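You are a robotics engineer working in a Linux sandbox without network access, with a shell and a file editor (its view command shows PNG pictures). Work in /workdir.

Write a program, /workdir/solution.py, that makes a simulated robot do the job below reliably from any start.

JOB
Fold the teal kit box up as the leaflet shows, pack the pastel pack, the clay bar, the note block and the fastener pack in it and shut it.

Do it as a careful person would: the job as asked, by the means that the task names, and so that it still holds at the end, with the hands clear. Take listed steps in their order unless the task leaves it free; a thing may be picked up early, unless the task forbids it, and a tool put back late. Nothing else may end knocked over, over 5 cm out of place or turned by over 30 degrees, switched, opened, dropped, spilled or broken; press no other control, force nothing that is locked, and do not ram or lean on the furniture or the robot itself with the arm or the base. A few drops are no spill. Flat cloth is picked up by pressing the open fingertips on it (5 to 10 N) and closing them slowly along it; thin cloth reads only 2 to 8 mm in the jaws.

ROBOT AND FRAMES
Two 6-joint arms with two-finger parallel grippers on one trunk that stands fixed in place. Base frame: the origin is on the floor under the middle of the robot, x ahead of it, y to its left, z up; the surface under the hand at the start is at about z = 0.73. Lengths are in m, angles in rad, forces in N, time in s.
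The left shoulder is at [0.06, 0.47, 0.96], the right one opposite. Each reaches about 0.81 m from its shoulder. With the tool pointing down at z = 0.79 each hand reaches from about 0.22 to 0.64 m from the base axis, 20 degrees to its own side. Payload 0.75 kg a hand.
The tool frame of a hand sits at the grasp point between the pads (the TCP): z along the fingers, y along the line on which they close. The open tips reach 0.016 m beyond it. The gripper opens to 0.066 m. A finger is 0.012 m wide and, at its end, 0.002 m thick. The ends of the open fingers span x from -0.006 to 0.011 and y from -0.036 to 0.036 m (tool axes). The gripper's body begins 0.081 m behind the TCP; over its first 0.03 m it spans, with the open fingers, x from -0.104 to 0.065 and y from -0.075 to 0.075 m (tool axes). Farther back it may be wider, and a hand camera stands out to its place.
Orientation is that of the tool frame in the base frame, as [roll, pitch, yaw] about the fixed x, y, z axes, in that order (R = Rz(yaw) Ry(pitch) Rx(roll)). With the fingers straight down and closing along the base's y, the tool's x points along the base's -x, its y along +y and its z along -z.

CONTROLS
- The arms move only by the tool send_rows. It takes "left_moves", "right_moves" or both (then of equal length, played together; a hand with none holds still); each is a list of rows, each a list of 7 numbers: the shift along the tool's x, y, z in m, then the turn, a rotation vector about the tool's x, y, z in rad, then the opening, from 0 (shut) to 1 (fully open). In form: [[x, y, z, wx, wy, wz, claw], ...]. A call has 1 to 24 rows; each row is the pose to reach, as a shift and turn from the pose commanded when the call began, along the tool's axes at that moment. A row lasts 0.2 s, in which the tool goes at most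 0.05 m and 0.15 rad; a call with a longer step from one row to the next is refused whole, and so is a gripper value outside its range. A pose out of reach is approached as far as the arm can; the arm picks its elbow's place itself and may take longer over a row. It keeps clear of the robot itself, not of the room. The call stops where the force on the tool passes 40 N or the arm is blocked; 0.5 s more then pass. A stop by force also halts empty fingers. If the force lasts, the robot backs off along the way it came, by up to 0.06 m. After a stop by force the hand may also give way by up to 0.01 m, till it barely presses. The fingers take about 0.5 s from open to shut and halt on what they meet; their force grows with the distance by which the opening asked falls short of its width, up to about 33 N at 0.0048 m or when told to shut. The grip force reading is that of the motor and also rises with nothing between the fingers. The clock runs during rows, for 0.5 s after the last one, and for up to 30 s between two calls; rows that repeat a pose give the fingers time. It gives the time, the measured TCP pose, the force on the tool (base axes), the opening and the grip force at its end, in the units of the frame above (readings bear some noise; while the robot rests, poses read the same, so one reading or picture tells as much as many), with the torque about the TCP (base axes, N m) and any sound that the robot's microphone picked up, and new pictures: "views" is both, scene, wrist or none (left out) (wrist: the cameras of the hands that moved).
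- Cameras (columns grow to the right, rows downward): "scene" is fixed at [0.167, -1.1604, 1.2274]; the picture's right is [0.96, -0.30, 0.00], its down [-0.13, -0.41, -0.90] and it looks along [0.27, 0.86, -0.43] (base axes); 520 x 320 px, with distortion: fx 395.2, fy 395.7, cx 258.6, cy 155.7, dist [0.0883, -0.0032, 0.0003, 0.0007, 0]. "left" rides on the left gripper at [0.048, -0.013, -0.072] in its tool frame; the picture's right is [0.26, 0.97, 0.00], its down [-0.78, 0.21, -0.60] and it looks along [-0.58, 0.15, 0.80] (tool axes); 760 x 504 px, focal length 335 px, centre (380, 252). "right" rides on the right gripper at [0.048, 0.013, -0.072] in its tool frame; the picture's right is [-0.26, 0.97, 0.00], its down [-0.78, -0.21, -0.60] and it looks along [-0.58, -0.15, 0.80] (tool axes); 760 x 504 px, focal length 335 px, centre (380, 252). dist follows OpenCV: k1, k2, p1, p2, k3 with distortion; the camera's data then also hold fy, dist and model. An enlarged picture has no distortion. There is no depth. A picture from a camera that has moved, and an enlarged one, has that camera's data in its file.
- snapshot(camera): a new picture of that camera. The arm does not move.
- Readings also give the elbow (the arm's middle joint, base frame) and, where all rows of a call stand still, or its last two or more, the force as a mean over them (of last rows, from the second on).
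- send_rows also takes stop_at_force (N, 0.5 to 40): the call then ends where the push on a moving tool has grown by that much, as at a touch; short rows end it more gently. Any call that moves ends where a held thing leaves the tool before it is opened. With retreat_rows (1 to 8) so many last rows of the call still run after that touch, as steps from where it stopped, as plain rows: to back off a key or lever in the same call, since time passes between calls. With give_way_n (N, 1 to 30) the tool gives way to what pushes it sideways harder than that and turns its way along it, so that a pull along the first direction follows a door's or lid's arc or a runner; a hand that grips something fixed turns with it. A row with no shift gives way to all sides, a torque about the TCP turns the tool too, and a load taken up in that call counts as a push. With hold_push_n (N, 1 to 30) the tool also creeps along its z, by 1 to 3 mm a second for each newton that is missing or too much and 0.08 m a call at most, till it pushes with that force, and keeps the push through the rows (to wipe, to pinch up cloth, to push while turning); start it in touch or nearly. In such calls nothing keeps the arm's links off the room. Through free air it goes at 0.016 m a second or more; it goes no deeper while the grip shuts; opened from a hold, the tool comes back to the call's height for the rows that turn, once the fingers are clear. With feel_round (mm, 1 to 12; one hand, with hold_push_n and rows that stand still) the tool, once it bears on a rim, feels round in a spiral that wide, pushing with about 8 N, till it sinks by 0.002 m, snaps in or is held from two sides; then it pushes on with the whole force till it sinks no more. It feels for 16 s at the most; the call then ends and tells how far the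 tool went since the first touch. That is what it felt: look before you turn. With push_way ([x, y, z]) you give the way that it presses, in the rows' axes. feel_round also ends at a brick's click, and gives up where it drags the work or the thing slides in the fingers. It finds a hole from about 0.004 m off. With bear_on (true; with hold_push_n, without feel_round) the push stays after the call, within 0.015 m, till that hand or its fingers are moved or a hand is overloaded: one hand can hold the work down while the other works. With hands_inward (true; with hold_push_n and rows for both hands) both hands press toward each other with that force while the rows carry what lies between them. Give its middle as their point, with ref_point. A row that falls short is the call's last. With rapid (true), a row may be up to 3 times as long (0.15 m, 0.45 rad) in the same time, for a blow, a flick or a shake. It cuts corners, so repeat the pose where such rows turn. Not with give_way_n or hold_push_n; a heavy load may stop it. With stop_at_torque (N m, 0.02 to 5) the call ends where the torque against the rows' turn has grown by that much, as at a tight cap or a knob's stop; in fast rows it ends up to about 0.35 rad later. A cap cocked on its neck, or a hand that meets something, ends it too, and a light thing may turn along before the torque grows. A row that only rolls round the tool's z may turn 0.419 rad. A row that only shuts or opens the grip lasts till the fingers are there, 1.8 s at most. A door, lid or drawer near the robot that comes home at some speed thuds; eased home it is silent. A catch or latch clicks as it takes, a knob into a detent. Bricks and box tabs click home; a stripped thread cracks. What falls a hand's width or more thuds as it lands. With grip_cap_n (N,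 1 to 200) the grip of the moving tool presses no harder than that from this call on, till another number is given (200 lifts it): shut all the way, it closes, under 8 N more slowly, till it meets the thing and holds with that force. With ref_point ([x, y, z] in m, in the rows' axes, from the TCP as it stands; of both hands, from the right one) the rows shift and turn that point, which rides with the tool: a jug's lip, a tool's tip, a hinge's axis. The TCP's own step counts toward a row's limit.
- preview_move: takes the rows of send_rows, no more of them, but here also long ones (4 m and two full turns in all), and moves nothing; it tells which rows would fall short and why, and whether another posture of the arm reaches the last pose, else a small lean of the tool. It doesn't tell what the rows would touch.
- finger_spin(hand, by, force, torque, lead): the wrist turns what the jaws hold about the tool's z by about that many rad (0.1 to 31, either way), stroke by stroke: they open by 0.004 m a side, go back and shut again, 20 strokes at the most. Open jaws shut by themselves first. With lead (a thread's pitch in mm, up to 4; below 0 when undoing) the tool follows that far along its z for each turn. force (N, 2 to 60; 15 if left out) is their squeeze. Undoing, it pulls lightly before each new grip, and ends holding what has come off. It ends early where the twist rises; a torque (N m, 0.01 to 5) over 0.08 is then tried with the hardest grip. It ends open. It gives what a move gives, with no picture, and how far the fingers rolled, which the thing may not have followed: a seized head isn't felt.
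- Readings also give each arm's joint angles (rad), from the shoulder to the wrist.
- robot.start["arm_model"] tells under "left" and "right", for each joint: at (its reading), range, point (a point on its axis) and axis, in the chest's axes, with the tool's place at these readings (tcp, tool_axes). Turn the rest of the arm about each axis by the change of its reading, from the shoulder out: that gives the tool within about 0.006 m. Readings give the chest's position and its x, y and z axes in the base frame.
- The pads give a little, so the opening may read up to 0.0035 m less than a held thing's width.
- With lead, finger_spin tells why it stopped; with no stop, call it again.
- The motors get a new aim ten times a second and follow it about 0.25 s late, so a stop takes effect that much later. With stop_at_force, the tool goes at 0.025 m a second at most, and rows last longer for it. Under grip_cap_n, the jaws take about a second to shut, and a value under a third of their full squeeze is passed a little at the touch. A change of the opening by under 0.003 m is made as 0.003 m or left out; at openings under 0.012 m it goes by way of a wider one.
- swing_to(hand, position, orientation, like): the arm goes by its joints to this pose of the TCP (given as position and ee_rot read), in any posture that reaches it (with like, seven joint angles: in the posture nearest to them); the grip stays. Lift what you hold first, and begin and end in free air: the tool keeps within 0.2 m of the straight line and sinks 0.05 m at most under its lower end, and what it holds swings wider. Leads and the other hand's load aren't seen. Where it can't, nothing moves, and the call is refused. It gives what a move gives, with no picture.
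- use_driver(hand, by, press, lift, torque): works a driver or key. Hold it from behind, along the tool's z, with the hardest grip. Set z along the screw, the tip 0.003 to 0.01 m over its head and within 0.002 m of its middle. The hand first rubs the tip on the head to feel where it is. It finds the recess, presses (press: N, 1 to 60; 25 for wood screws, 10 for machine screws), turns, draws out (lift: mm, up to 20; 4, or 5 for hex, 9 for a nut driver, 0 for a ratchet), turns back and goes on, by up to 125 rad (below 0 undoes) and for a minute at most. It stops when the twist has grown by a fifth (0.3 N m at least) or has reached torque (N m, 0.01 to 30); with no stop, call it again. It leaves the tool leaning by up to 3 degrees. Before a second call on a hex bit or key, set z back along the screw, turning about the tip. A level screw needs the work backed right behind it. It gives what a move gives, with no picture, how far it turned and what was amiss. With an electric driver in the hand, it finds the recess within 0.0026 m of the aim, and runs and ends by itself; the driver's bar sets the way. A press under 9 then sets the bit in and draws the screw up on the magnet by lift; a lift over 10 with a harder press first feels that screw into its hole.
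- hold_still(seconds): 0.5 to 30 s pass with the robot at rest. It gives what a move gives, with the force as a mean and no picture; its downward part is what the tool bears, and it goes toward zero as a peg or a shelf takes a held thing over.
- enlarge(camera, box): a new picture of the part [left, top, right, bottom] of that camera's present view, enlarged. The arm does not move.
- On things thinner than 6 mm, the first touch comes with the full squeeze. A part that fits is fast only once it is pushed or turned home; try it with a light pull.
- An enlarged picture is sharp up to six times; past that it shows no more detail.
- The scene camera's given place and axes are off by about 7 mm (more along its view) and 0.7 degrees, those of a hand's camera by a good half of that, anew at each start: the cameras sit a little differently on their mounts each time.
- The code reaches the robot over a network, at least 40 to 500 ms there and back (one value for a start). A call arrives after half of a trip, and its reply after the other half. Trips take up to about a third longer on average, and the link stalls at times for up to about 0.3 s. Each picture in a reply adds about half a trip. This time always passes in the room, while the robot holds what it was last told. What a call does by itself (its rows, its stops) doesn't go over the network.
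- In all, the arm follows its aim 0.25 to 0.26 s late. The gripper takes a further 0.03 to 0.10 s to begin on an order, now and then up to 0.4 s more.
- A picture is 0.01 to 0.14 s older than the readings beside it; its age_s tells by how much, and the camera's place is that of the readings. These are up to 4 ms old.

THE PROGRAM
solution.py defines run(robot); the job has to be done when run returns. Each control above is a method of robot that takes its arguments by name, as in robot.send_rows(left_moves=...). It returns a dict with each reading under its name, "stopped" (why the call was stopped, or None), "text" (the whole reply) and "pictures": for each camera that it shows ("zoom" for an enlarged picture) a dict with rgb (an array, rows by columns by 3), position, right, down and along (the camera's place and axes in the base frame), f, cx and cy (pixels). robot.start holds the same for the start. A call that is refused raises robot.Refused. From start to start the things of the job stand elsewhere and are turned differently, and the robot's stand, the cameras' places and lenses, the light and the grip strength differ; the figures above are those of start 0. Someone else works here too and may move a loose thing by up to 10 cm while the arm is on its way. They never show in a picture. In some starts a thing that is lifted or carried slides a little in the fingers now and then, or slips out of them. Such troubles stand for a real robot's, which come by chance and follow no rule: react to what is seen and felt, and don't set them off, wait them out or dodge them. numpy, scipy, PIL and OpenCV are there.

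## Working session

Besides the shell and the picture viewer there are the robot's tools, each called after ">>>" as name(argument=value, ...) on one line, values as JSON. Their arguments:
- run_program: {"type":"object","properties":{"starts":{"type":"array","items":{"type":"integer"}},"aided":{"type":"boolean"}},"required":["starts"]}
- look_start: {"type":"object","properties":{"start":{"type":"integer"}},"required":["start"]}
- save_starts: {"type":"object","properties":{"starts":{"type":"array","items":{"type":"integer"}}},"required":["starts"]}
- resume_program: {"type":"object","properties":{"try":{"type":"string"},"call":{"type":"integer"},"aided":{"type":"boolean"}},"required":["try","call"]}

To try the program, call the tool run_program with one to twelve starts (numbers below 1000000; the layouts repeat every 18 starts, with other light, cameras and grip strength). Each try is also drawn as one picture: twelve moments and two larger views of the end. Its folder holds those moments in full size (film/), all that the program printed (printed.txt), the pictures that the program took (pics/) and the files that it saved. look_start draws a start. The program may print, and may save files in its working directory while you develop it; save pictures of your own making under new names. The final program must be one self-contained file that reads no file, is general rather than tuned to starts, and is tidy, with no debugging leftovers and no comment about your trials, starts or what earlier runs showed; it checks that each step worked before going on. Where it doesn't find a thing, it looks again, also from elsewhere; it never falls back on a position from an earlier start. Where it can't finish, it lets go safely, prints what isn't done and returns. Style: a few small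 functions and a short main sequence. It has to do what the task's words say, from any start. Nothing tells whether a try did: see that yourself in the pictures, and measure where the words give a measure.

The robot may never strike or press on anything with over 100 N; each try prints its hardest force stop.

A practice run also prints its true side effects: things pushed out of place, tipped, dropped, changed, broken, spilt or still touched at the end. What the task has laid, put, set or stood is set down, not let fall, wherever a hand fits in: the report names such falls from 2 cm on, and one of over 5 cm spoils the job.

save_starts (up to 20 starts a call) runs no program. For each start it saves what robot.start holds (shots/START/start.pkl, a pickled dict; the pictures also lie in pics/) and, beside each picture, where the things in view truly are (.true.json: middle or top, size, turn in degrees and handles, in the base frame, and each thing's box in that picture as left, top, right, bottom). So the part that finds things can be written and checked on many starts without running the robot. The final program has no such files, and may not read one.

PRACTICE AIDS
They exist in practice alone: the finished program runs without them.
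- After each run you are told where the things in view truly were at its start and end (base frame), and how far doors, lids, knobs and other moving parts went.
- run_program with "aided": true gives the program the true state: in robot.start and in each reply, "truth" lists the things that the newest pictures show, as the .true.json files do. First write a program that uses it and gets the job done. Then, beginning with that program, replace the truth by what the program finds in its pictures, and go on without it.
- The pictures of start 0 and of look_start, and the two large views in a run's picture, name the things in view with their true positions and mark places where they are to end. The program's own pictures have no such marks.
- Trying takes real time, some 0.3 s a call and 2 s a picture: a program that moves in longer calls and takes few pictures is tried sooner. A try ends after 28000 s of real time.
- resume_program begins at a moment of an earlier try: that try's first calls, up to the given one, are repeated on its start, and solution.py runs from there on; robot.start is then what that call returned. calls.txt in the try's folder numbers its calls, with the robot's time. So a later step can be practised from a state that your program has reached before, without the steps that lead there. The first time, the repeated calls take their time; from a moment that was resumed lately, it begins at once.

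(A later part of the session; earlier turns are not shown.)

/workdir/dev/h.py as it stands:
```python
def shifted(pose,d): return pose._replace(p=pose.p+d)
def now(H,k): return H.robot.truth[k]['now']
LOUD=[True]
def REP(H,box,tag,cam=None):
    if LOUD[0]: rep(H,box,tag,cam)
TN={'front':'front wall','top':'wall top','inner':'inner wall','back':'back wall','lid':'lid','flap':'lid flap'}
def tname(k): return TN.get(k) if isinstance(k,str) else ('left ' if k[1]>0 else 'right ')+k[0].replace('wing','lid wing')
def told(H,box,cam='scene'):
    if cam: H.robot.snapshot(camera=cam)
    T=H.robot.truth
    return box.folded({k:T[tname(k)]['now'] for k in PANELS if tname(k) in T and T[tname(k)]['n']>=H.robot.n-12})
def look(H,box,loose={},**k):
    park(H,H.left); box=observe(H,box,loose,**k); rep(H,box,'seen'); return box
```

View /workdir/m.png

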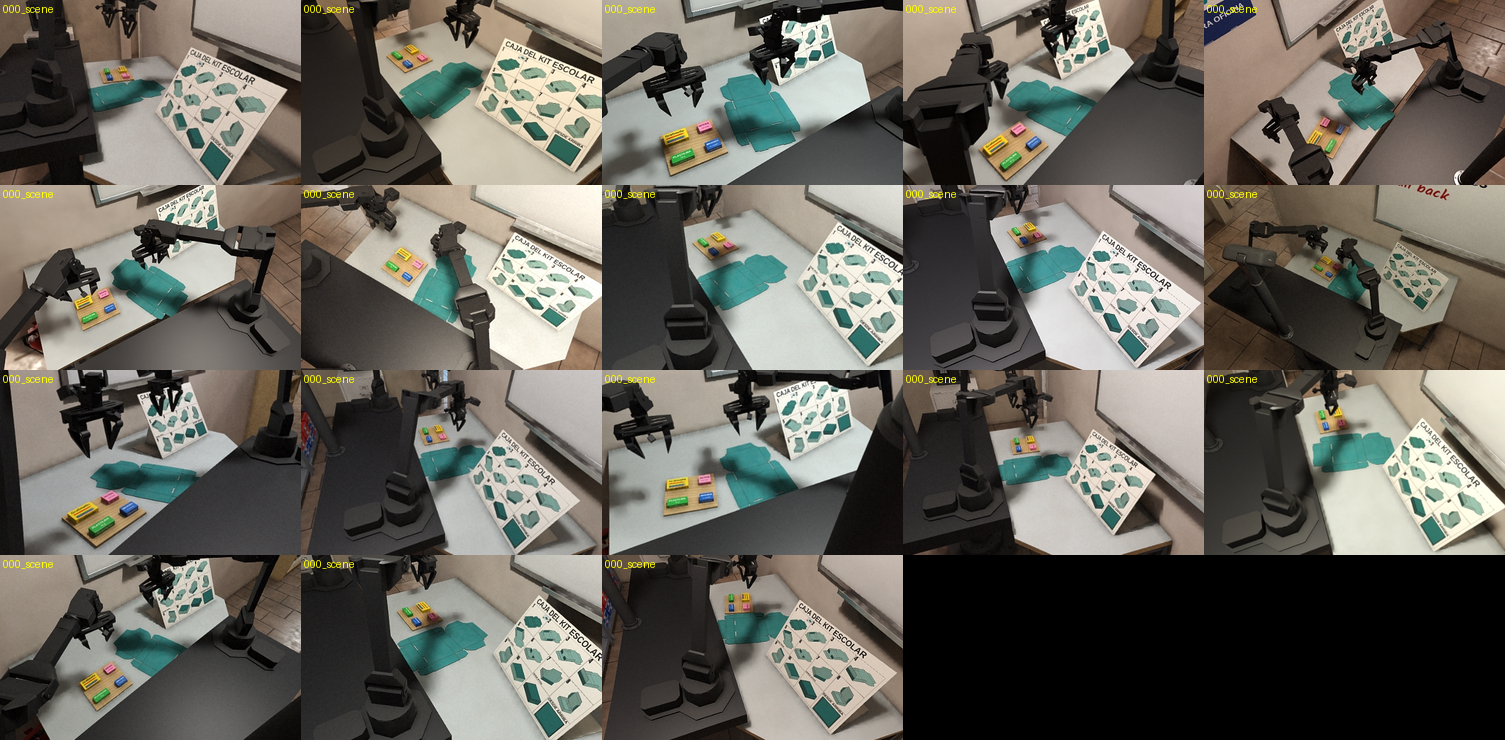

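```bash
cd /workdir && ls && wc -l src/* dev/*.py && cat build.sh
```

```text
__pycache__
build.sh
dev
geo.py
m.png
m1.png
pics
runs
shots
solution.py
src
start0
   278 src/10_core.py
    96 src/20_box.py
   183 src/30_vision.py
    38 src/40_survey.py
    80 src/45_track.py
   205 src/50_fold.py
     2 dev/an1.py
     8 dev/an10.py
    17 dev/an11.py
    25 dev/an12.py
    14 dev/an13.py
    22 dev/an14.py
    35 dev/an2.py
    34 dev/an3.py
    25 dev/an4.py
    44 dev/an5.py
    21 dev/an6.py
    26 dev/an7.py
    36 dev/an8.py
    10 dev/an9.py
    26 dev/c1.py
    23 dev/c2.py
     9 dev/c3.py
    50 dev/clear.py
    73 dev/debug.py
    18 dev/e1.py
    19 dev/e10.py
    13 dev/e11.py
    28 dev/e12.py
    31 dev/e13.py
    13 dev/e14.py
    14 dev/e15.py
    12 dev/e16.py
     9 dev/e17.py
    15 dev/e18.py
    12 dev/e19.py
    19 dev/e2.py
    31 dev/e20.py
    18 dev/e21.py
    16 dev/e3.py
    22 dev/e4.py
    22 dev/e5.py
     8 dev/e6.py
     8 dev/e7.py
    18 dev/e8.py
    26 dev/e9.py
    13 dev/h.py
    35 dev/kin.py
     9 dev/lib.py
    69 dev/lib0.py
   113 dev/model.py
    14 dev/mont.py
    12 dev/top.py
    16 dev/top2.py
    14 dev/vis.py
  2047 total
#!/bin/bash
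# usage: build.sh experiment.py [checkpoint.pkl]
cd /workdir; cat src/*.py dev/debug.py dev/h.py > solution.py
if [ -n "$2" ]; then echo "CK='$(base64 -w0 $2)'" >> solution.py; fi
cat $1 >> solution.py; python3 -m py_compile solution.py
```

```bash
cd /workdir && cat src/10_core.py src/20_box.py
```

```text
"""Folds the kit box, packs the four goods and shuts it. Lengths are in mm, fold angles in degrees."""
from collections import namedtuple

import cv2
import numpy as np
from scipy.spatial.transform import Rotation


class Failed(Exception):
    """A step could not be finished."""


# ---------------------------------------------------------------- geometry

def vec(*v):
    return np.array(v, float)


def unit(v):
    return np.asarray(v, float) / np.linalg.norm(v)


def rotv(v):
    return cv2.Rodrigues(np.asarray(v, float))[0]


def logr(R):
    return Rotation.from_matrix(R).as_rotvec()


def turn(axis, rad):
    c, s = np.cos(rad), np.sin(rad)
    return np.array(([[1, 0, 0], [0, c, -s], [0, s, c]], [[c, 0, s], [0, 1, 0], [-s, 0, c]],
                     [[c, -s, 0], [s, c, 0], [0, 0, 1]])[axis])


def Rx(deg):
    return turn(0, np.radians(deg))


def Ry(deg):
    return turn(1, np.radians(deg))


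def Rz(deg):
    return turn(2, np.radians(deg))


def cos(deg):
    return np.cos(np.radians(deg))


def sin(deg):
    return np.sin(np.radians(deg))


def gauss_newton(residual, x, sigma, mean, scale, steps=5):
    """Robust least squares with a Gaussian prior; gives the estimate, its covariance and the residuals."""
    x = np.array(x, float)
    for _ in range(steps):
        r = residual(x)
        J = np.array([(residual(x + e * 0.02) - r) / 0.02 for e in np.eye(len(x))]).T
        w = 0.25 / (1 + (r / scale) ** 2) / max(1, scale)
        H = J.T @ (J * w[:, None]) + np.diag(sigma ** -2.0)
        x = x - np.linalg.solve(H, J.T @ (w * r) + (x - mean) / sigma ** 2)
    return x, np.linalg.inv(H), residual(x)


# ---------------------------------------------------------------- arms

# The point between the fingertips' ends, the tool's axes, the opening and the force to bear with (N).
Pose = namedtuple("Pose", "p R gap push", defaults=(np.zeros(3),))
OPEN = 66.0
TIP = vec(3.4, 0, 15.8)                  # the fingertips' end, from the TCP
DOWN = np.diag([-1.0, 1.0, -1.0])
LINKS = np.array([(0, 0, 0), (60, 0, 300), (200, 0, 0), (100, 0, 0), (100, 0, 0), (99.8, 0, 0)])
FLANGE = np.array([[0, 0, 1.0], [0, 1, 0], [-1, 0, 0]])
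LOW = vec(-3.0, -1.75, 0.3, -2.9, -1.75, -2.9)
HIGH = vec(3.0, 1.2, 3.05, 2.9, 2.15, 2.9)
STIFFNESS = vec(70, 215, 185, 75, 110, 30)


class Arm:
    """Kinematics of one arm. Joint values are those of the motors; `offset` turns them into true angles."""

    def __init__(self, name, reading):
        self.name, self.side = name, 1 if name == "left" else -1
        self.shoulder = vec(60, 470 * self.side, 960)
        self.offset, self.mount = np.zeros(6), np.zeros(6)
        self.read(reading)
        self.gap = self.width
        self.adopt_reading()
        self.sent = self.tcp(self.q + 0.87 * self.friction(self.q)[1])

    def read(self, reading):
        self.reading = (1000 * vec(*reading[self.name + "_position"]),
                        Rotation.from_euler("xyz", reading[self.name + "_ee_rot"]).as_matrix())
        q = vec(*reading[self.name + "_joint angles"])[[0, 1, 3, 4, 5, 6]]
        q *= (-self.side, 1, 1, -self.side, 1, -self.side)
        self.q = self.refine(self.reading[0] + self.reading[1] @ TIP, self.reading[1], q)
        self.width = 1000 * reading[self.name + "_gripper_width"]
        self.force, self.grip = vec(*reading[self.name + "_ft_force"]), reading[self.name + "_gripper_force"]

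    def adopt_reading(self):
        """Takes the measured pose for the commanded one, as the robot does after a stop."""
        self.sent, self.goal = self.reading, self.q.copy()
        self.lean, self.trim, self.push = np.zeros(6), np.zeros(6), np.zeros(3)

    def chain(self, q):
        p, R, points, axes = self.shoulder, np.eye(3), [], []
        for axis, angle, link in zip((2, 1, 1, 0, 1, 0), q - vec(0, 0, np.pi / 2, 0, 0, 0), LINKS):
            points.append(p)
            axes.append(R[:, axis])
            R = R @ turn(axis, angle)
            p = p + R @ link
        R = R @ FLANGE
        return p + R @ TIP, R, np.array(points), np.array(axes)

    def refine(self, p, R, q):
        for _ in range(12):
            p0, R0, points, axes = self.chain(q)
            e = np.r_[(p - p0) / 300, logr(R @ R0.T)]
            if np.abs(e).max() < 1e-5:
                break
            J = np.vstack([np.cross(axes, p0 - points).T / 300, axes.T])
            d = np.linalg.solve(J.T @ J + 1e-4 * np.eye(6), J.T @ e)
            q = q + d * min(1, 0.3 / np.abs(d).max())
        return q

    def tip(self, q):
        """True pose of the fingertips at these motor angles."""
        return self.chain(q + self.offset / 1000)[:2]

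    @property
    def pose(self):
        return Pose(*self.tip(self.goal), self.gap, self.push)

    def solve(self, p, R, near=None):
        """Motor angles for a true pose, or None out of reach. `near` picks the wrist's posture."""
        w = p - R @ (TIP + vec(0, 0, 199.8)) - self.shoulder
        upper, span = np.hypot(60, 300), np.linalg.norm(w)
        if span > upper + 299:
            return None
        rise = np.arcsin(w[2] / span) + np.arccos((upper ** 2 + span ** 2 - 300 ** 2) / (2 * upper * span))
        pitch = np.pi - np.arccos((upper ** 2 + 300 ** 2 - span ** 2) / (600 * upper)) - rise
        waist, shoulder = np.arctan2(w[1], w[0]), np.arctan2(300, 60) - rise
        M = (turn(2, waist) @ turn(1, pitch)).T @ R @ FLANGE.T
        options = [vec(waist, shoulder, pitch + np.pi / 2 - shoulder, np.arctan2(s * M[1, 0], -s * M[2, 0]),
                       s * np.arccos(np.clip(M[0, 0], -1, 1)), np.arctan2(s * M[0, 1], s * M[0, 2]))
                   - self.offset / 1000 for s in (1, -1)]
        q = options[0] if near is None else min(options, key=lambda o: abs(o[3] - near[3]))
        return q if (q > LOW).all() and (q < HIGH).all() else None

    def friction(self, q):
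        """Half width of the band in which each joint comes to rest, and the lead that makes up for its sag."""
        tip, _, points, axes = self.chain(q)
        weight = sum(share * np.cross(axes, p - points)[:, 2] * (np.arange(6) <= last) for share, p, last in
                     ((0.5, points[2], 1), (0.35, points[4], 2), (0.15, tip, 4))) / 1000
        return ((vec(4.8, 4, 5, 2.7, 2.5, 6) + 24 * np.abs(weight)) / 1000, vec(0, 60, 62, 320, 140, 0) * weight / 1000)

    def command(self, q):
        """Makes q the goal; gives the TCP pose to command so that the tip gets there and bears with `push`."""
        step = q - self.goal
        self.lean = np.clip(self.lean + step / 0.0015, -1, 1)
        self.trim *= np.exp(-np.abs(step[:3]).sum() / 0.6)
        self.goal = q
        band, sag = self.friction(q)
        tip, _, points, axes = self.chain(q)
        strain = np.cross(axes, tip - points) @ self.push / 1000 / STIFFNESS
        return self.tcp(q + self.lean * band + sag + strain + self.trim)

    def tcp(self, q):
        p, R = self.chain(q)[:2]
        return p - R @ TIP, R


class Hands:
    """Moves the two arms along paths given in the base frame."""

    def __init__(self, robot):
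        self.robot = robot
        self.left, self.right = Arm("left", robot.start), Arm("right", robot.start)
        self.heard = ""

    def play(self, paths, **options):
        """paths: arm -> list of (motor angles, opening, push), a row each. Gives False if the robot stopped short."""
        rows = []
        for i in range(max(map(len, paths.values()))):
            steps = {}
            for arm, path in paths.items():
                q, arm.gap, arm.push = path[min(i, len(path) - 1)]
                (p0, R0), (p, R) = rows[-1][arm][:2] if rows else arm.sent, arm.command(q)
                steps[arm] = (p0, R0, p - p0, logr(R0.T @ R))
            count = 1 + int(max(max(np.linalg.norm(d) / 48, np.linalg.norm(w) / 0.145) for _, _, d, w in steps.values()))
            rows += [{arm: (p + f * d, R @ rotv(f * w), arm.gap) for arm, (p, R, d, w) in steps.items()}
                     for f in np.arange(1, count + 1) / count]
        return all(self.send(rows[first:first + 24], options) for first in range(0, len(rows), 24))

    def send(self, rows, options):
        moves = {}
        for arm in rows[0]:
            (p0, R0), arm.sent = arm.sent, rows[-1][arm][:2]
            moves[arm.name + "_moves"] = np.array([[*(R0.T @ (p - p0) / 1000), *logr(R0.T @ R), np.clip(gap / OPEN, 0, 1)]
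                                                   for p, R, gap in (row[arm] for row in rows)]).tolist()
        reply = self.robot.send_rows(**moves, **options)
        self.heard += reply["text"]
        for arm in (self.left, self.right):
            arm.read(reply)
        DEBUG_LOG(self, reply)
        short = [arm for arm in (self.left, self.right) if reply["stopped"] or arm.name + " hand out of reach" in reply["text"]]
        for arm in short:
            if arm in rows[0]:
                arm.adopt_reading()
            else:
                arm.sent = arm.reading
        for arm in short:
            if arm not in rows[0] and arm.push.any():
                self.stay(arm)
        return not short

    @staticmethod
    def straight(arm, poses, speed):
        """Rows along straight lines through the poses, at `speed` mm a row."""
        q, path = arm.goal, []
        here = arm.pose
        for pose in poses:
            w = logr(here.R.T @ pose.R)
            count = int(np.ceil(max(np.linalg.norm(pose.p - here.p) / speed, np.linalg.norm(w) / min(0.125, speed / 70), 0.1)))
            for f in np.arange(1, count + 1) / count:
                q = arm.solve(here.p + f * (pose.p - here.p), here.R @ rotv(f * w), q)
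                if q is None:
                    raise Failed(f"the {arm.name} hand cannot reach {np.round(pose.p)}")
                path.append((q, here.gap + f * (pose.gap - here.gap), here.push + f * (pose.push - here.push)))
            here = pose
        return path

    @staticmethod
    def by_joints(arm, pose):
        """Rows that take the joints evenly to a pose."""
        q = arm.solve(pose.p, pose.R)
        if q is None:
            raise Failed(f"the {arm.name} hand cannot reach {np.round(pose.p)}")
        fine = [arm.goal + f * (q - arm.goal) for f in np.linspace(0, 1, 13)]
        tips = [arm.tip(a) for a in fine]
        most = max(max(np.linalg.norm(b[0] - a[0]) / 32, np.linalg.norm(logr(a[1].T @ b[1])) / 0.11)
                   for a, b in zip(tips, tips[1:]))
        count = int(12 * most) + 1
        return [(arm.goal + (q - arm.goal) * (i + 1) / count, pose.gap, pose.push) for i in range(count)]

    def line(self, arm, *poses, speed=20, **options):
        return self.play({arm: self.straight(arm, poses, speed)}, **options)

    def insist(self, arm, *poses, speed=20):
        """Works through the poses; after a stop it goes on from the nearest of them."""
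        for _ in range(3):
            if self.line(arm, *poses, speed=speed):
                return
            poses = poses[int(np.argmin([np.linalg.norm(pose.p - arm.pose.p) for pose in poses])):]
        raise Failed(f"the {arm.name} hand is blocked")

    def swing(self, arm, pose):
        return self.play({arm: self.by_joints(arm, pose)})

    def stay(self, arm, gap=None, rows=2, **options):
        return self.play({arm: [(arm.goal, arm.gap if gap is None else gap, arm.push)] * rows}, **options)

    def settle(self, arm, within=1.2):
        """Corrects what friction has left between the goal and the reading, in free air."""
        for _ in range(3):
            error = arm.goal - arm.q
            if np.linalg.norm(arm.tip(arm.goal)[0] - arm.tip(arm.q)[0]) < within:
                break
            band = arm.friction(arm.goal)[0]
            wrong = np.abs(error) > vec(0.7, 0.7, 1, 3, 2, 5) / 1000
            lean = np.where(wrong, np.sign(error), arm.lean)
            arm.trim += np.where(lean == arm.lean, error * wrong, -0.25 * lean * band)
            arm.lean = lean
            self.stay(arm)


# ---------------------------------------------------------------- the box

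CARD = 3.0


def _across(half):
    return half + [(u, -v) for u, v in half[::-1]]


def _panels():
    """name: (parent, a point of the crease, its axis, outline) on the flat blank; x runs to the lid, y to the left."""
    panels = {
        "floor": (None, None, None, _across([(-66.5, 81.5), (66.5, 81.5)])),
        "front": ("floor", (-66.5, 0), (0, 1), _across([(-109.6, 83), (-66.5, 83)])),
        "top": ("front", (-109.6, 0), (0, 1), _across([(-116.3, 78.5), (-109.6, 78.5)])),
        "inner": ("top", (-116.3, 0), (0, 1), _across([(-157, 76.7), (-116.3, 78.5)])),
        "back": ("floor", (66.5, 0), (0, -1), _across([(66.5, 83), (109.6, 83)])),
        "lid": ("back", (109.6, 0), (0, -1), _across([(109.6, 78), (232.3, 78)])),
        "flap": ("lid", (232.3, 0), (0, -1), _across([(232.3, 72.7), (266.6, 61)])),
    }
    for s in (1, -1):
        for name, parent, point, axis, outline in (
            ("side", "floor", (0, 81.5), (s, 0), [(-64.5, 81.5), (-64.5, 124.6), (63.2, 124.6), (63.2, 81.5)]),
            ("front ear", ("side", s), (-63.2, 0), (0, 1),
             [(-117.4, 83.6), (-117.4, 112.6), (-98.5, 122.4), (-63.2, 122.4), (-63.2, 83.6)]),
            ("back ear", ("side", s), (63.2, 0), (0, -1), [(63.2, 85), (63.2, 122.7), (93, 122.7), (112, 113), (112, 85)]),
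            ("wing", "lid", (0, 77.1), (s, 0),
             [(114.7, 77.1), (117, 86.5), (125.7, 96.3), (138, 104.8), (154, 112.7), (211.8, 112.7), (225.7, 77.1)]),
        ):
            panels[name, s] = (parent, (point[0], point[1] * s), axis, [(u, v * s) for u, v in outline])
    return panels


def _rim_samples():
    """Points along every panel's outline: panel number, place and direction on the blank."""
    rows = []
    for k, (_, _, _, outline) in enumerate(PANELS.values()):
        for a, b in zip(np.array(outline, float), np.roll(outline, -1, 0)):
            length = np.linalg.norm(b - a)
            count = int((length - 3) / 4 + 0.5)
            rows += [[k, *(a + (b - a) * (1.5 + (i + 0.5) / count * (length - 3)) / length), *unit(b - a)]
                     for i in range(count)]
    return np.array(rows)


PANELS = _panels()
RIM = _rim_samples()


class Box:
    """Where the box stands (the middle of its floor, on the table) and how far each crease is folded."""

    def __init__(self, x, y, yaw, z=730.0, folds=None):
        self.x, self.y, self.yaw, self.z = x, y, yaw, z
        self.folds = dict(folds or {})

    @property
    def R(self):
        return Rz(self.yaw)

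    @property
    def origin(self):
        return vec(self.x, self.y, self.z)

    def folded(self, folds):
        return Box(self.x, self.y, self.yaw, self.z, {**self.folds, **folds})

    def pose(self, p, R, gap, push=(0, 0, 0)):
        """A pose of the fingertips, from the box's frame into the base frame."""
        return Pose(self.origin + self.R @ np.asarray(p, float), self.R @ R, gap, self.R @ np.asarray(push, float))

    def local(self, p):
        return self.R.T @ (p - self.origin)

    def frames(self):
        """name -> (R, t), which take a point of the flat blank's middle plane into the base frame."""
        frames = {"floor": (self.R, self.origin + vec(0, 0, CARD / 2))}
        for name, (parent, point, axis, _) in PANELS.items():
            if parent:
                R, c = rotv(np.radians(self.folds.get(name, 0)) * vec(*axis, 0)), vec(*point, 0)
                Rp, tp = frames[parent]
                frames[name] = (Rp @ R, tp + Rp @ (c - R @ c))
        return frames

    def place(self, panel, points):
        """Points of the blank, each on the panel of the given number, in the base frame."""
        frames = self.frames()
        R, t = (np.array([frames[name][i] for name in PANELS]) for i in (0, 1))
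        return np.einsum("nij,nj->ni", R[panel], points) + t[panel]

    def solids(self):
        """The corners of each panel's two faces."""
        return [np.array([(u, v, z) for z in (-CARD / 2, CARD / 2) for u, v in PANELS[name][3]]) @ R.T + t
                for name, (R, t) in self.frames().items()]
```

```bash
cd /workdir && cat src/50_fold.py dev/e20.py dev/h.py
```

```text
# ---------------------------------------------------------------- folding

def heading(deg):
    return vec(cos(deg), sin(deg), 0)


def by_finger(box, point, toward, lean, gap, push=(0, 0, 0)):
    """The pose in which the finger on the side `toward` has its tip at the point; the jaws open along that heading."""
    R = axes(toward, lean, 180) if toward % 180 else Rx(16) @ axes(toward, lean, -90)
    y = R[:, 1] * np.sign(R[:, 1] @ heading(toward))
    return box.pose(vec(*point) - y * gap / 2, R, gap, push)


def raised(pose, height):
    return pose._replace(p=pose.p + (0, 0, height), push=np.zeros(3))


def pressing(box, u, v, toward, lean, camera, force=16):
    return box.pose((u, v, CARD + 1), axes(toward, lean, camera), 1.5, (0, 0, -force))


def hold_down(hands, arm, pose):
    """Pins the card to the table with the shut fingers."""
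    hands.swing(arm, raised(pose, 110))
    hands.line(arm, raised(pose, 8))
    hands.line(arm, pose, speed=3)


def let_go(hands, arm):
    pose = arm.pose
    hands.line(arm, raised(pose, 6), speed=3)
    hands.line(arm, raised(backed(pose, 50), 70))


class Arc:
    """The arc on which a panel turns up from the table: where its crease is, which way it lies, how far it reaches."""

    def __init__(self, box, crease, toward, reach, moment):
        self.box, self.crease, self.toward, self.reach = box, vec(*crease, CARD / 2), toward, reach
        self.lift = moment / reach

    def along(self, angle):
        return heading(self.toward) * cos(angle) + (0, 0, sin(angle))

    def pose(self, angle, depth, lean, gap, push=(0, 0, 0), clear=0):
        """The outer finger against the panel's edge, with its tip `depth` beyond it, or `clear` farther out."""
        edge = self.crease + self.reach * self.along(angle) - CARD / 2 * self.along(angle + 90)
        tip = edge - depth * self.along(max(angle, 85 - lean)) + clear * heading(self.toward)
        return by_finger(self.box, tip, self.toward, lean, gap, push)

    def turn_up(self, hands, arm, rest, angle, leans, gap):
        """Presses a fingertip on the edge and lifts it by friction until the tip is under it and turns it on."""
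        first = min(15, self.reach * sin(rest))

        def pose(a, clear=0):
            depth = np.interp(a, (rest + 25, rest + 55), (first, 15 if first > 2 else first))
            press = (3 + 2.3 * self.lift) * np.interp(a, (25, 75), (1 - first / 30, 0 if first > 2 else 1))
            lift = self.lift * np.interp(a, (rest, rest + 14, 60, 90), (0, 1, 1, 1.4))
            push = lift * self.along(a + 90) - press * self.along(a)
            return self.pose(a, depth, np.interp(a, (rest + 20, angle), leans), gap, push * (not clear), clear)

        start, down = pose(rest, 5), vec(0, 0, -3 * (first < 15))
        hands.swing(arm, raised(start, 70))
        hands.line(arm, raised(start, 7))
        hands.settle(arm)
        hands.line(arm, start._replace(push=down), speed=2)
        hands.line(arm, pose(rest)._replace(push=pose(rest).push + down), speed=1.5)
        REP(hands, self.box, 'preload')
        hands.line(arm, *[pose(a) for a in np.linspace(rest, angle, int((angle - rest) / 11) + 2)], speed=16)
        REP(hands, self.box, 'turned', 'scene')
        return pose


def fold_side(hands, box, s):
    pusher, holder = (hands.left, hands.right)[::s]
    hold_down(hands, holder, pressing(box, 10, 0, -90, 25, 180) if s > 0 else pressing(box, 10, 35, 100, 40, 190))
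    arc, rest = Arc(box, (-15, 81.5 * s), 90 * s, 43.1, 200), box.folds.get(("side", s), 0)
    if rest < 4:
        back = [arc.turn_up(hands, pusher, 0, 42, (9, 9), 56)(38, 16)]
    else:
        pose = arc.turn_up(hands, pusher, rest, 145, (14, 37), 36)
        hands.settle(pusher, 2)
        hands.robot.hold_still(seconds=12)
        back = [pose(a, 1) for a in (125, 110, 95, 80)] + [pose(70, 8)]
    hands.line(pusher, *back, raised(back[-1], 70), speed=12)
    let_go(hands, holder)


def on_panel(box, name, point, fingers, camera, gap):
    """The pose that straddles a panel; the point and the directions of fingers and camera are those on the flat blank."""
    R, t = box.frames()[name]
    z = unit((*fingers, 0))
    y = unit(np.cross(z, (*camera, 0)))
    return Pose(t + R @ vec(*point, 0), R @ np.array([np.cross(y, z), y, z]).T, gap)


def backed(pose, distance):
    return pose._replace(p=pose.p - distance * pose.R[:, 2], push=np.zeros(3))


def pinch(hands, arm, pose):
    """Comes down over the card with the jaws as open as in the pose, and shuts them on it."""
    hands.swing(arm, backed(pose, 80))
    hands.line(arm, backed(pose, 35))
    hands.settle(arm)
    hands.line(arm, pose, speed=10)
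    hands.stay(arm, 0, 3)


def release(hands, arm, gap):
    hands.stay(arm, gap, 2)
    hands.line(arm, backed(arm.pose, 80))


def ear_grip(box, end, s, angle, gap):
    name = ("front ear" if end < 0 else "back ear", s)
    return on_panel(box.folded({name: angle}), name, (end * 102, s * 106), (0.17 * end, -s), (-s, 0), gap)


def fold_ear(hands, box, end, s):
    """Twists a front (end = -1) or back (end = 1) ear well past square, so that it stays turned in."""
    arm, rest = hands.right, box.folds.get(("front ear" if end < 0 else "back ear", s), 0)
    pinch(hands, arm, ear_grip(box, end, s, rest, 26))
    REP(hands, box, 'pinched', 'scene')
    hands.line(arm, *[ear_grip(box, end, s, a, 0) for a in np.linspace(rest, 149, 12)])
    REP(hands, box, 'twisted', 'scene')
    hands.robot.hold_still(seconds=12)
    hands.line(arm, *[ear_grip(box, end, s, a, 0) for a in np.linspace(149, 90, 6)])
    release(hands, arm, 22)
    REP(hands, box, 'released', 'scene')


def carry(hands, box, x, y):
    """Slides the box by its right side to a place, square to the robot."""
    def grip(f, gap):
        moved = Box(box.x + f * (x - box.x), box.y + f * (y - box.y), (1 - f) * box.yaw, box.z, box.folds)
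        return on_panel(moved, ("side", -1), (0, -104), (0, 1), (-1, 0), gap)

    pinch(hands, hands.right, grip(0, 26))
    hands.line(hands.right, grip(0.5, 0), grip(1, 0), speed=12)
    release(hands, hands.right, 22)
    return Box(x, y, 0, box.z, box.folds)


def chord(box, name, point, crease, toward):
    """Length and slope of the line from a crease on the table to a point of the blank."""
    R, t = box.frames()[name]
    d = box.local(t + R @ vec(*point, 0)) - vec(*crease, CARD / 2)
    return np.hypot(d @ heading(toward), d[2]), np.degrees(np.arctan2(d[2], d @ heading(toward)))


def on_inner_wall(box, folds, radius, finger, lean, gap, force=0, clear=0):
    """The near (180) or the far (0) fingertip on the inner wall's outer face, `radius` from its crease."""
    R, t = box.folded(dict(zip(("front", "top", "inner"), folds))).frames()["inner"]
    point, normal = box.local(t + R @ vec(-116.3 - radius, -42, -CARD / 2 - clear)), box.R.T @ R[:, 2]
    return by_finger(box, point, finger, lean if finger else -lean, gap, force * normal)


def tipped(box, pose, u, angle):
    """The pose after the box has been tipped forward (backward if negative) about its crease at u."""
    R, crease = box.R @ Ry(angle) @ box.R.T, box.origin + box.R @ vec(u, 0, CARD / 2)
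    return pose._replace(p=crease + R @ (pose.p - crease), R=R @ pose.R)


def crease_front(hands, box):
    """Pins the front wall and tips the box's body up over it, so that the wall stands off the table afterwards."""
    hold_down(hands, hands.left, pressing(box, -82, -15, 130, 33, 175))
    grip = on_panel(box, ("side", -1), (35, -104), (-0.36, 1), (-1, 0), 24)
    pinch(hands, hands.right, grip)
    arc = [tipped(box, grip._replace(gap=0), -66.5, -a) for a in np.linspace(0, 54, 7)]
    hands.line(hands.right, *arc, speed=12)
    REP(hands, box, 'tipped', 'scene')
    hands.robot.hold_still(seconds=10)
    hands.line(hands.right, *arc[:3:-1], speed=12)
    let_go(hands, hands.left)
    hands.line(hands.right, *arc[3::-1], speed=12)
    release(hands, hands.right, grip.gap)


def raise_front(hands, box):
    reach, rest = chord(box, "inner", (-157, 0), (-66.5, 0), 180)
    pose = Arc(box, (-66.5, -42), 180, reach, 260).turn_up(hands, hands.right, rest, 98, (2, 15), OPEN)
    back = [pose(85, 1), pose(70, 1), pose(55, 1), pose(45, 6)]
    hands.line(hands.right, *back, raised(back[-1], 50), speed=12)


def roll_front(hands, box):
    arm = hands.right
    start = on_inner_wall(box, (47, 0, 0), 33, 0, 14, 2, 0, 20)
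    hands.swing(arm, raised(start, 50))
    hands.line(arm, start)
    hands.settle(arm)
    hands.line(arm, on_inner_wall(box, (47, 0, 0), 33, 0, 14, 2, 0, 6), speed=5)
    for folds, push, gap, clear in (((70, 3, 3), (2, 0, 0), 20, 2), ((89, 10, 10), (3, 0, -1), 50, 0), ((89, 30, 13), (3, 0, -4), 60, 0), ((88, 50, 13), (1, 0, -6), 60, 0), ((87, 67, 13), (0, 0, -7), 60, 0), ((87, 84, 13), (-1, 0, -7), 60, 0), ((88, 96, 17), (-2, 0, -7), 60, 0)):
        hands.insist(arm, on_inner_wall(box, folds, 34, 0, 18, gap, 0, clear)._replace(push=vec(*push)), speed=6)
        REP(hands, box, str(folds), 'right')
    for folds, lean, r in (((90, 96, 30), 12, 37), ((90, 96, 44), 5, 41), ((90, 96, 56), -3, 43)):
        far = box.local(on_inner_wall(box, folds, r, 0, 0, 0).p)
        pose = on_inner_wall(box, folds, r, 0, lean, (far[0] + 68) / cos(lean) + 3)
        hands.insist(arm, pose._replace(push=vec(0, 0, -9)), speed=5)
    hands.insist(arm, box.pose((-62, -42, 7), box.R.T @ pose.R, 0), speed=3)
    hands.stay(arm, 0, 4)
    REP(hands, box, 'squeezed', 'right')
def run(robot):
    H,st=restore(robot); box=st['box']; L,Rr=H.left,H.right; LOUD[0]=False
    for s in (-1,1):
        for _ in range(3):
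            if box.folds.get(('side',s),0)<76:
                fold_side(H,box,s); box=look(H,box,{('side',s):(0,100),('front ear',s):(-30,0),('back ear',s):(-30,0)}); park(H,Rr)
    checkpoint('side',H,box=box)
    hold_down(H,L,pressing(box,170,93,115,38,205,10))
    for s in (1,-1): fold_ear(H,box,-1,s)
    let_go(H,L); box=box.folded({('front ear',s):88 for s in (1,-1)})
    box=look(H,box); box=carry(H,box,375,-125); park(H,Rr)
    checkpoint('ears',H,box=box)
    crease_front(H,box); box=look(H,box,{'front':(0,90)}); park(H,Rr)
    checkpoint('creased',H,box=box)
    hold_down(H,L,pressing(box,38,12,100,32,10)._replace(push=vec(-2,0,-21)))
    raise_front(H,box); LOUD[0]=True
    checkpoint('hooked',H,box=box)
    roll_front(H,box)
    checkpoint('squeezed',H,box=box)
    let_go(H,L)
    p=box.pose((-59,25,51),axes(90,35,90),1.5)
    H.swing(L,raised(backed(p,30),30)); H.line(L,raised(p,6)); H.settle(L)
    H.line(L,p._replace(push=vec(0,0,-10)),speed=3); H.stay(L); rep(H,box,f'press','left')
    for cap in (12,7):
        H.stay(Rr,0,6,grip_cap_n=cap); rep(H,box,f'cap{cap}','left')
    for f in (18,26):
        H.line(L,p._replace(push=vec(0,0,-f)),speed=3); H.stay(L); rep(H,box,f'press{f}','left')
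    H.stay(Rr,30,3,grip_cap_n=200); rep(H,box,'open','left')
    H.line(L,raised(p,4),raised(backed(p,30),30)); rep(H,box,'off','left')
    release(H,Rr,30); rep(H,box,'free','right')
    checkpoint('rolled',H,box=box)
def shifted(pose,d): return pose._replace(p=pose.p+d)
def now(H,k): return H.robot.truth[k]['now']
LOUD=[True]
def REP(H,box,tag,cam=None):
    if LOUD[0]: rep(H,box,tag,cam)
TN={'front':'front wall','top':'wall top','inner':'inner wall','back':'back wall','lid':'lid','flap':'lid flap'}
def tname(k): return TN.get(k) if isinstance(k,str) else ('left ' if k[1]>0 else 'right ')+k[0].replace('wing','lid wing')
def told(H,box,cam='scene'):
    if cam: H.robot.snapshot(camera=cam)
    T=H.robot.truth
    return box.folded({k:T[tname(k)]['now'] for k in PANELS if tname(k) in T and T[tname(k)]['n']>=H.robot.n-12})
def look(H,box,loose={},**k):
    park(H,H.left); box=observe(H,box,loose,**k); rep(H,box,'seen'); return box
```

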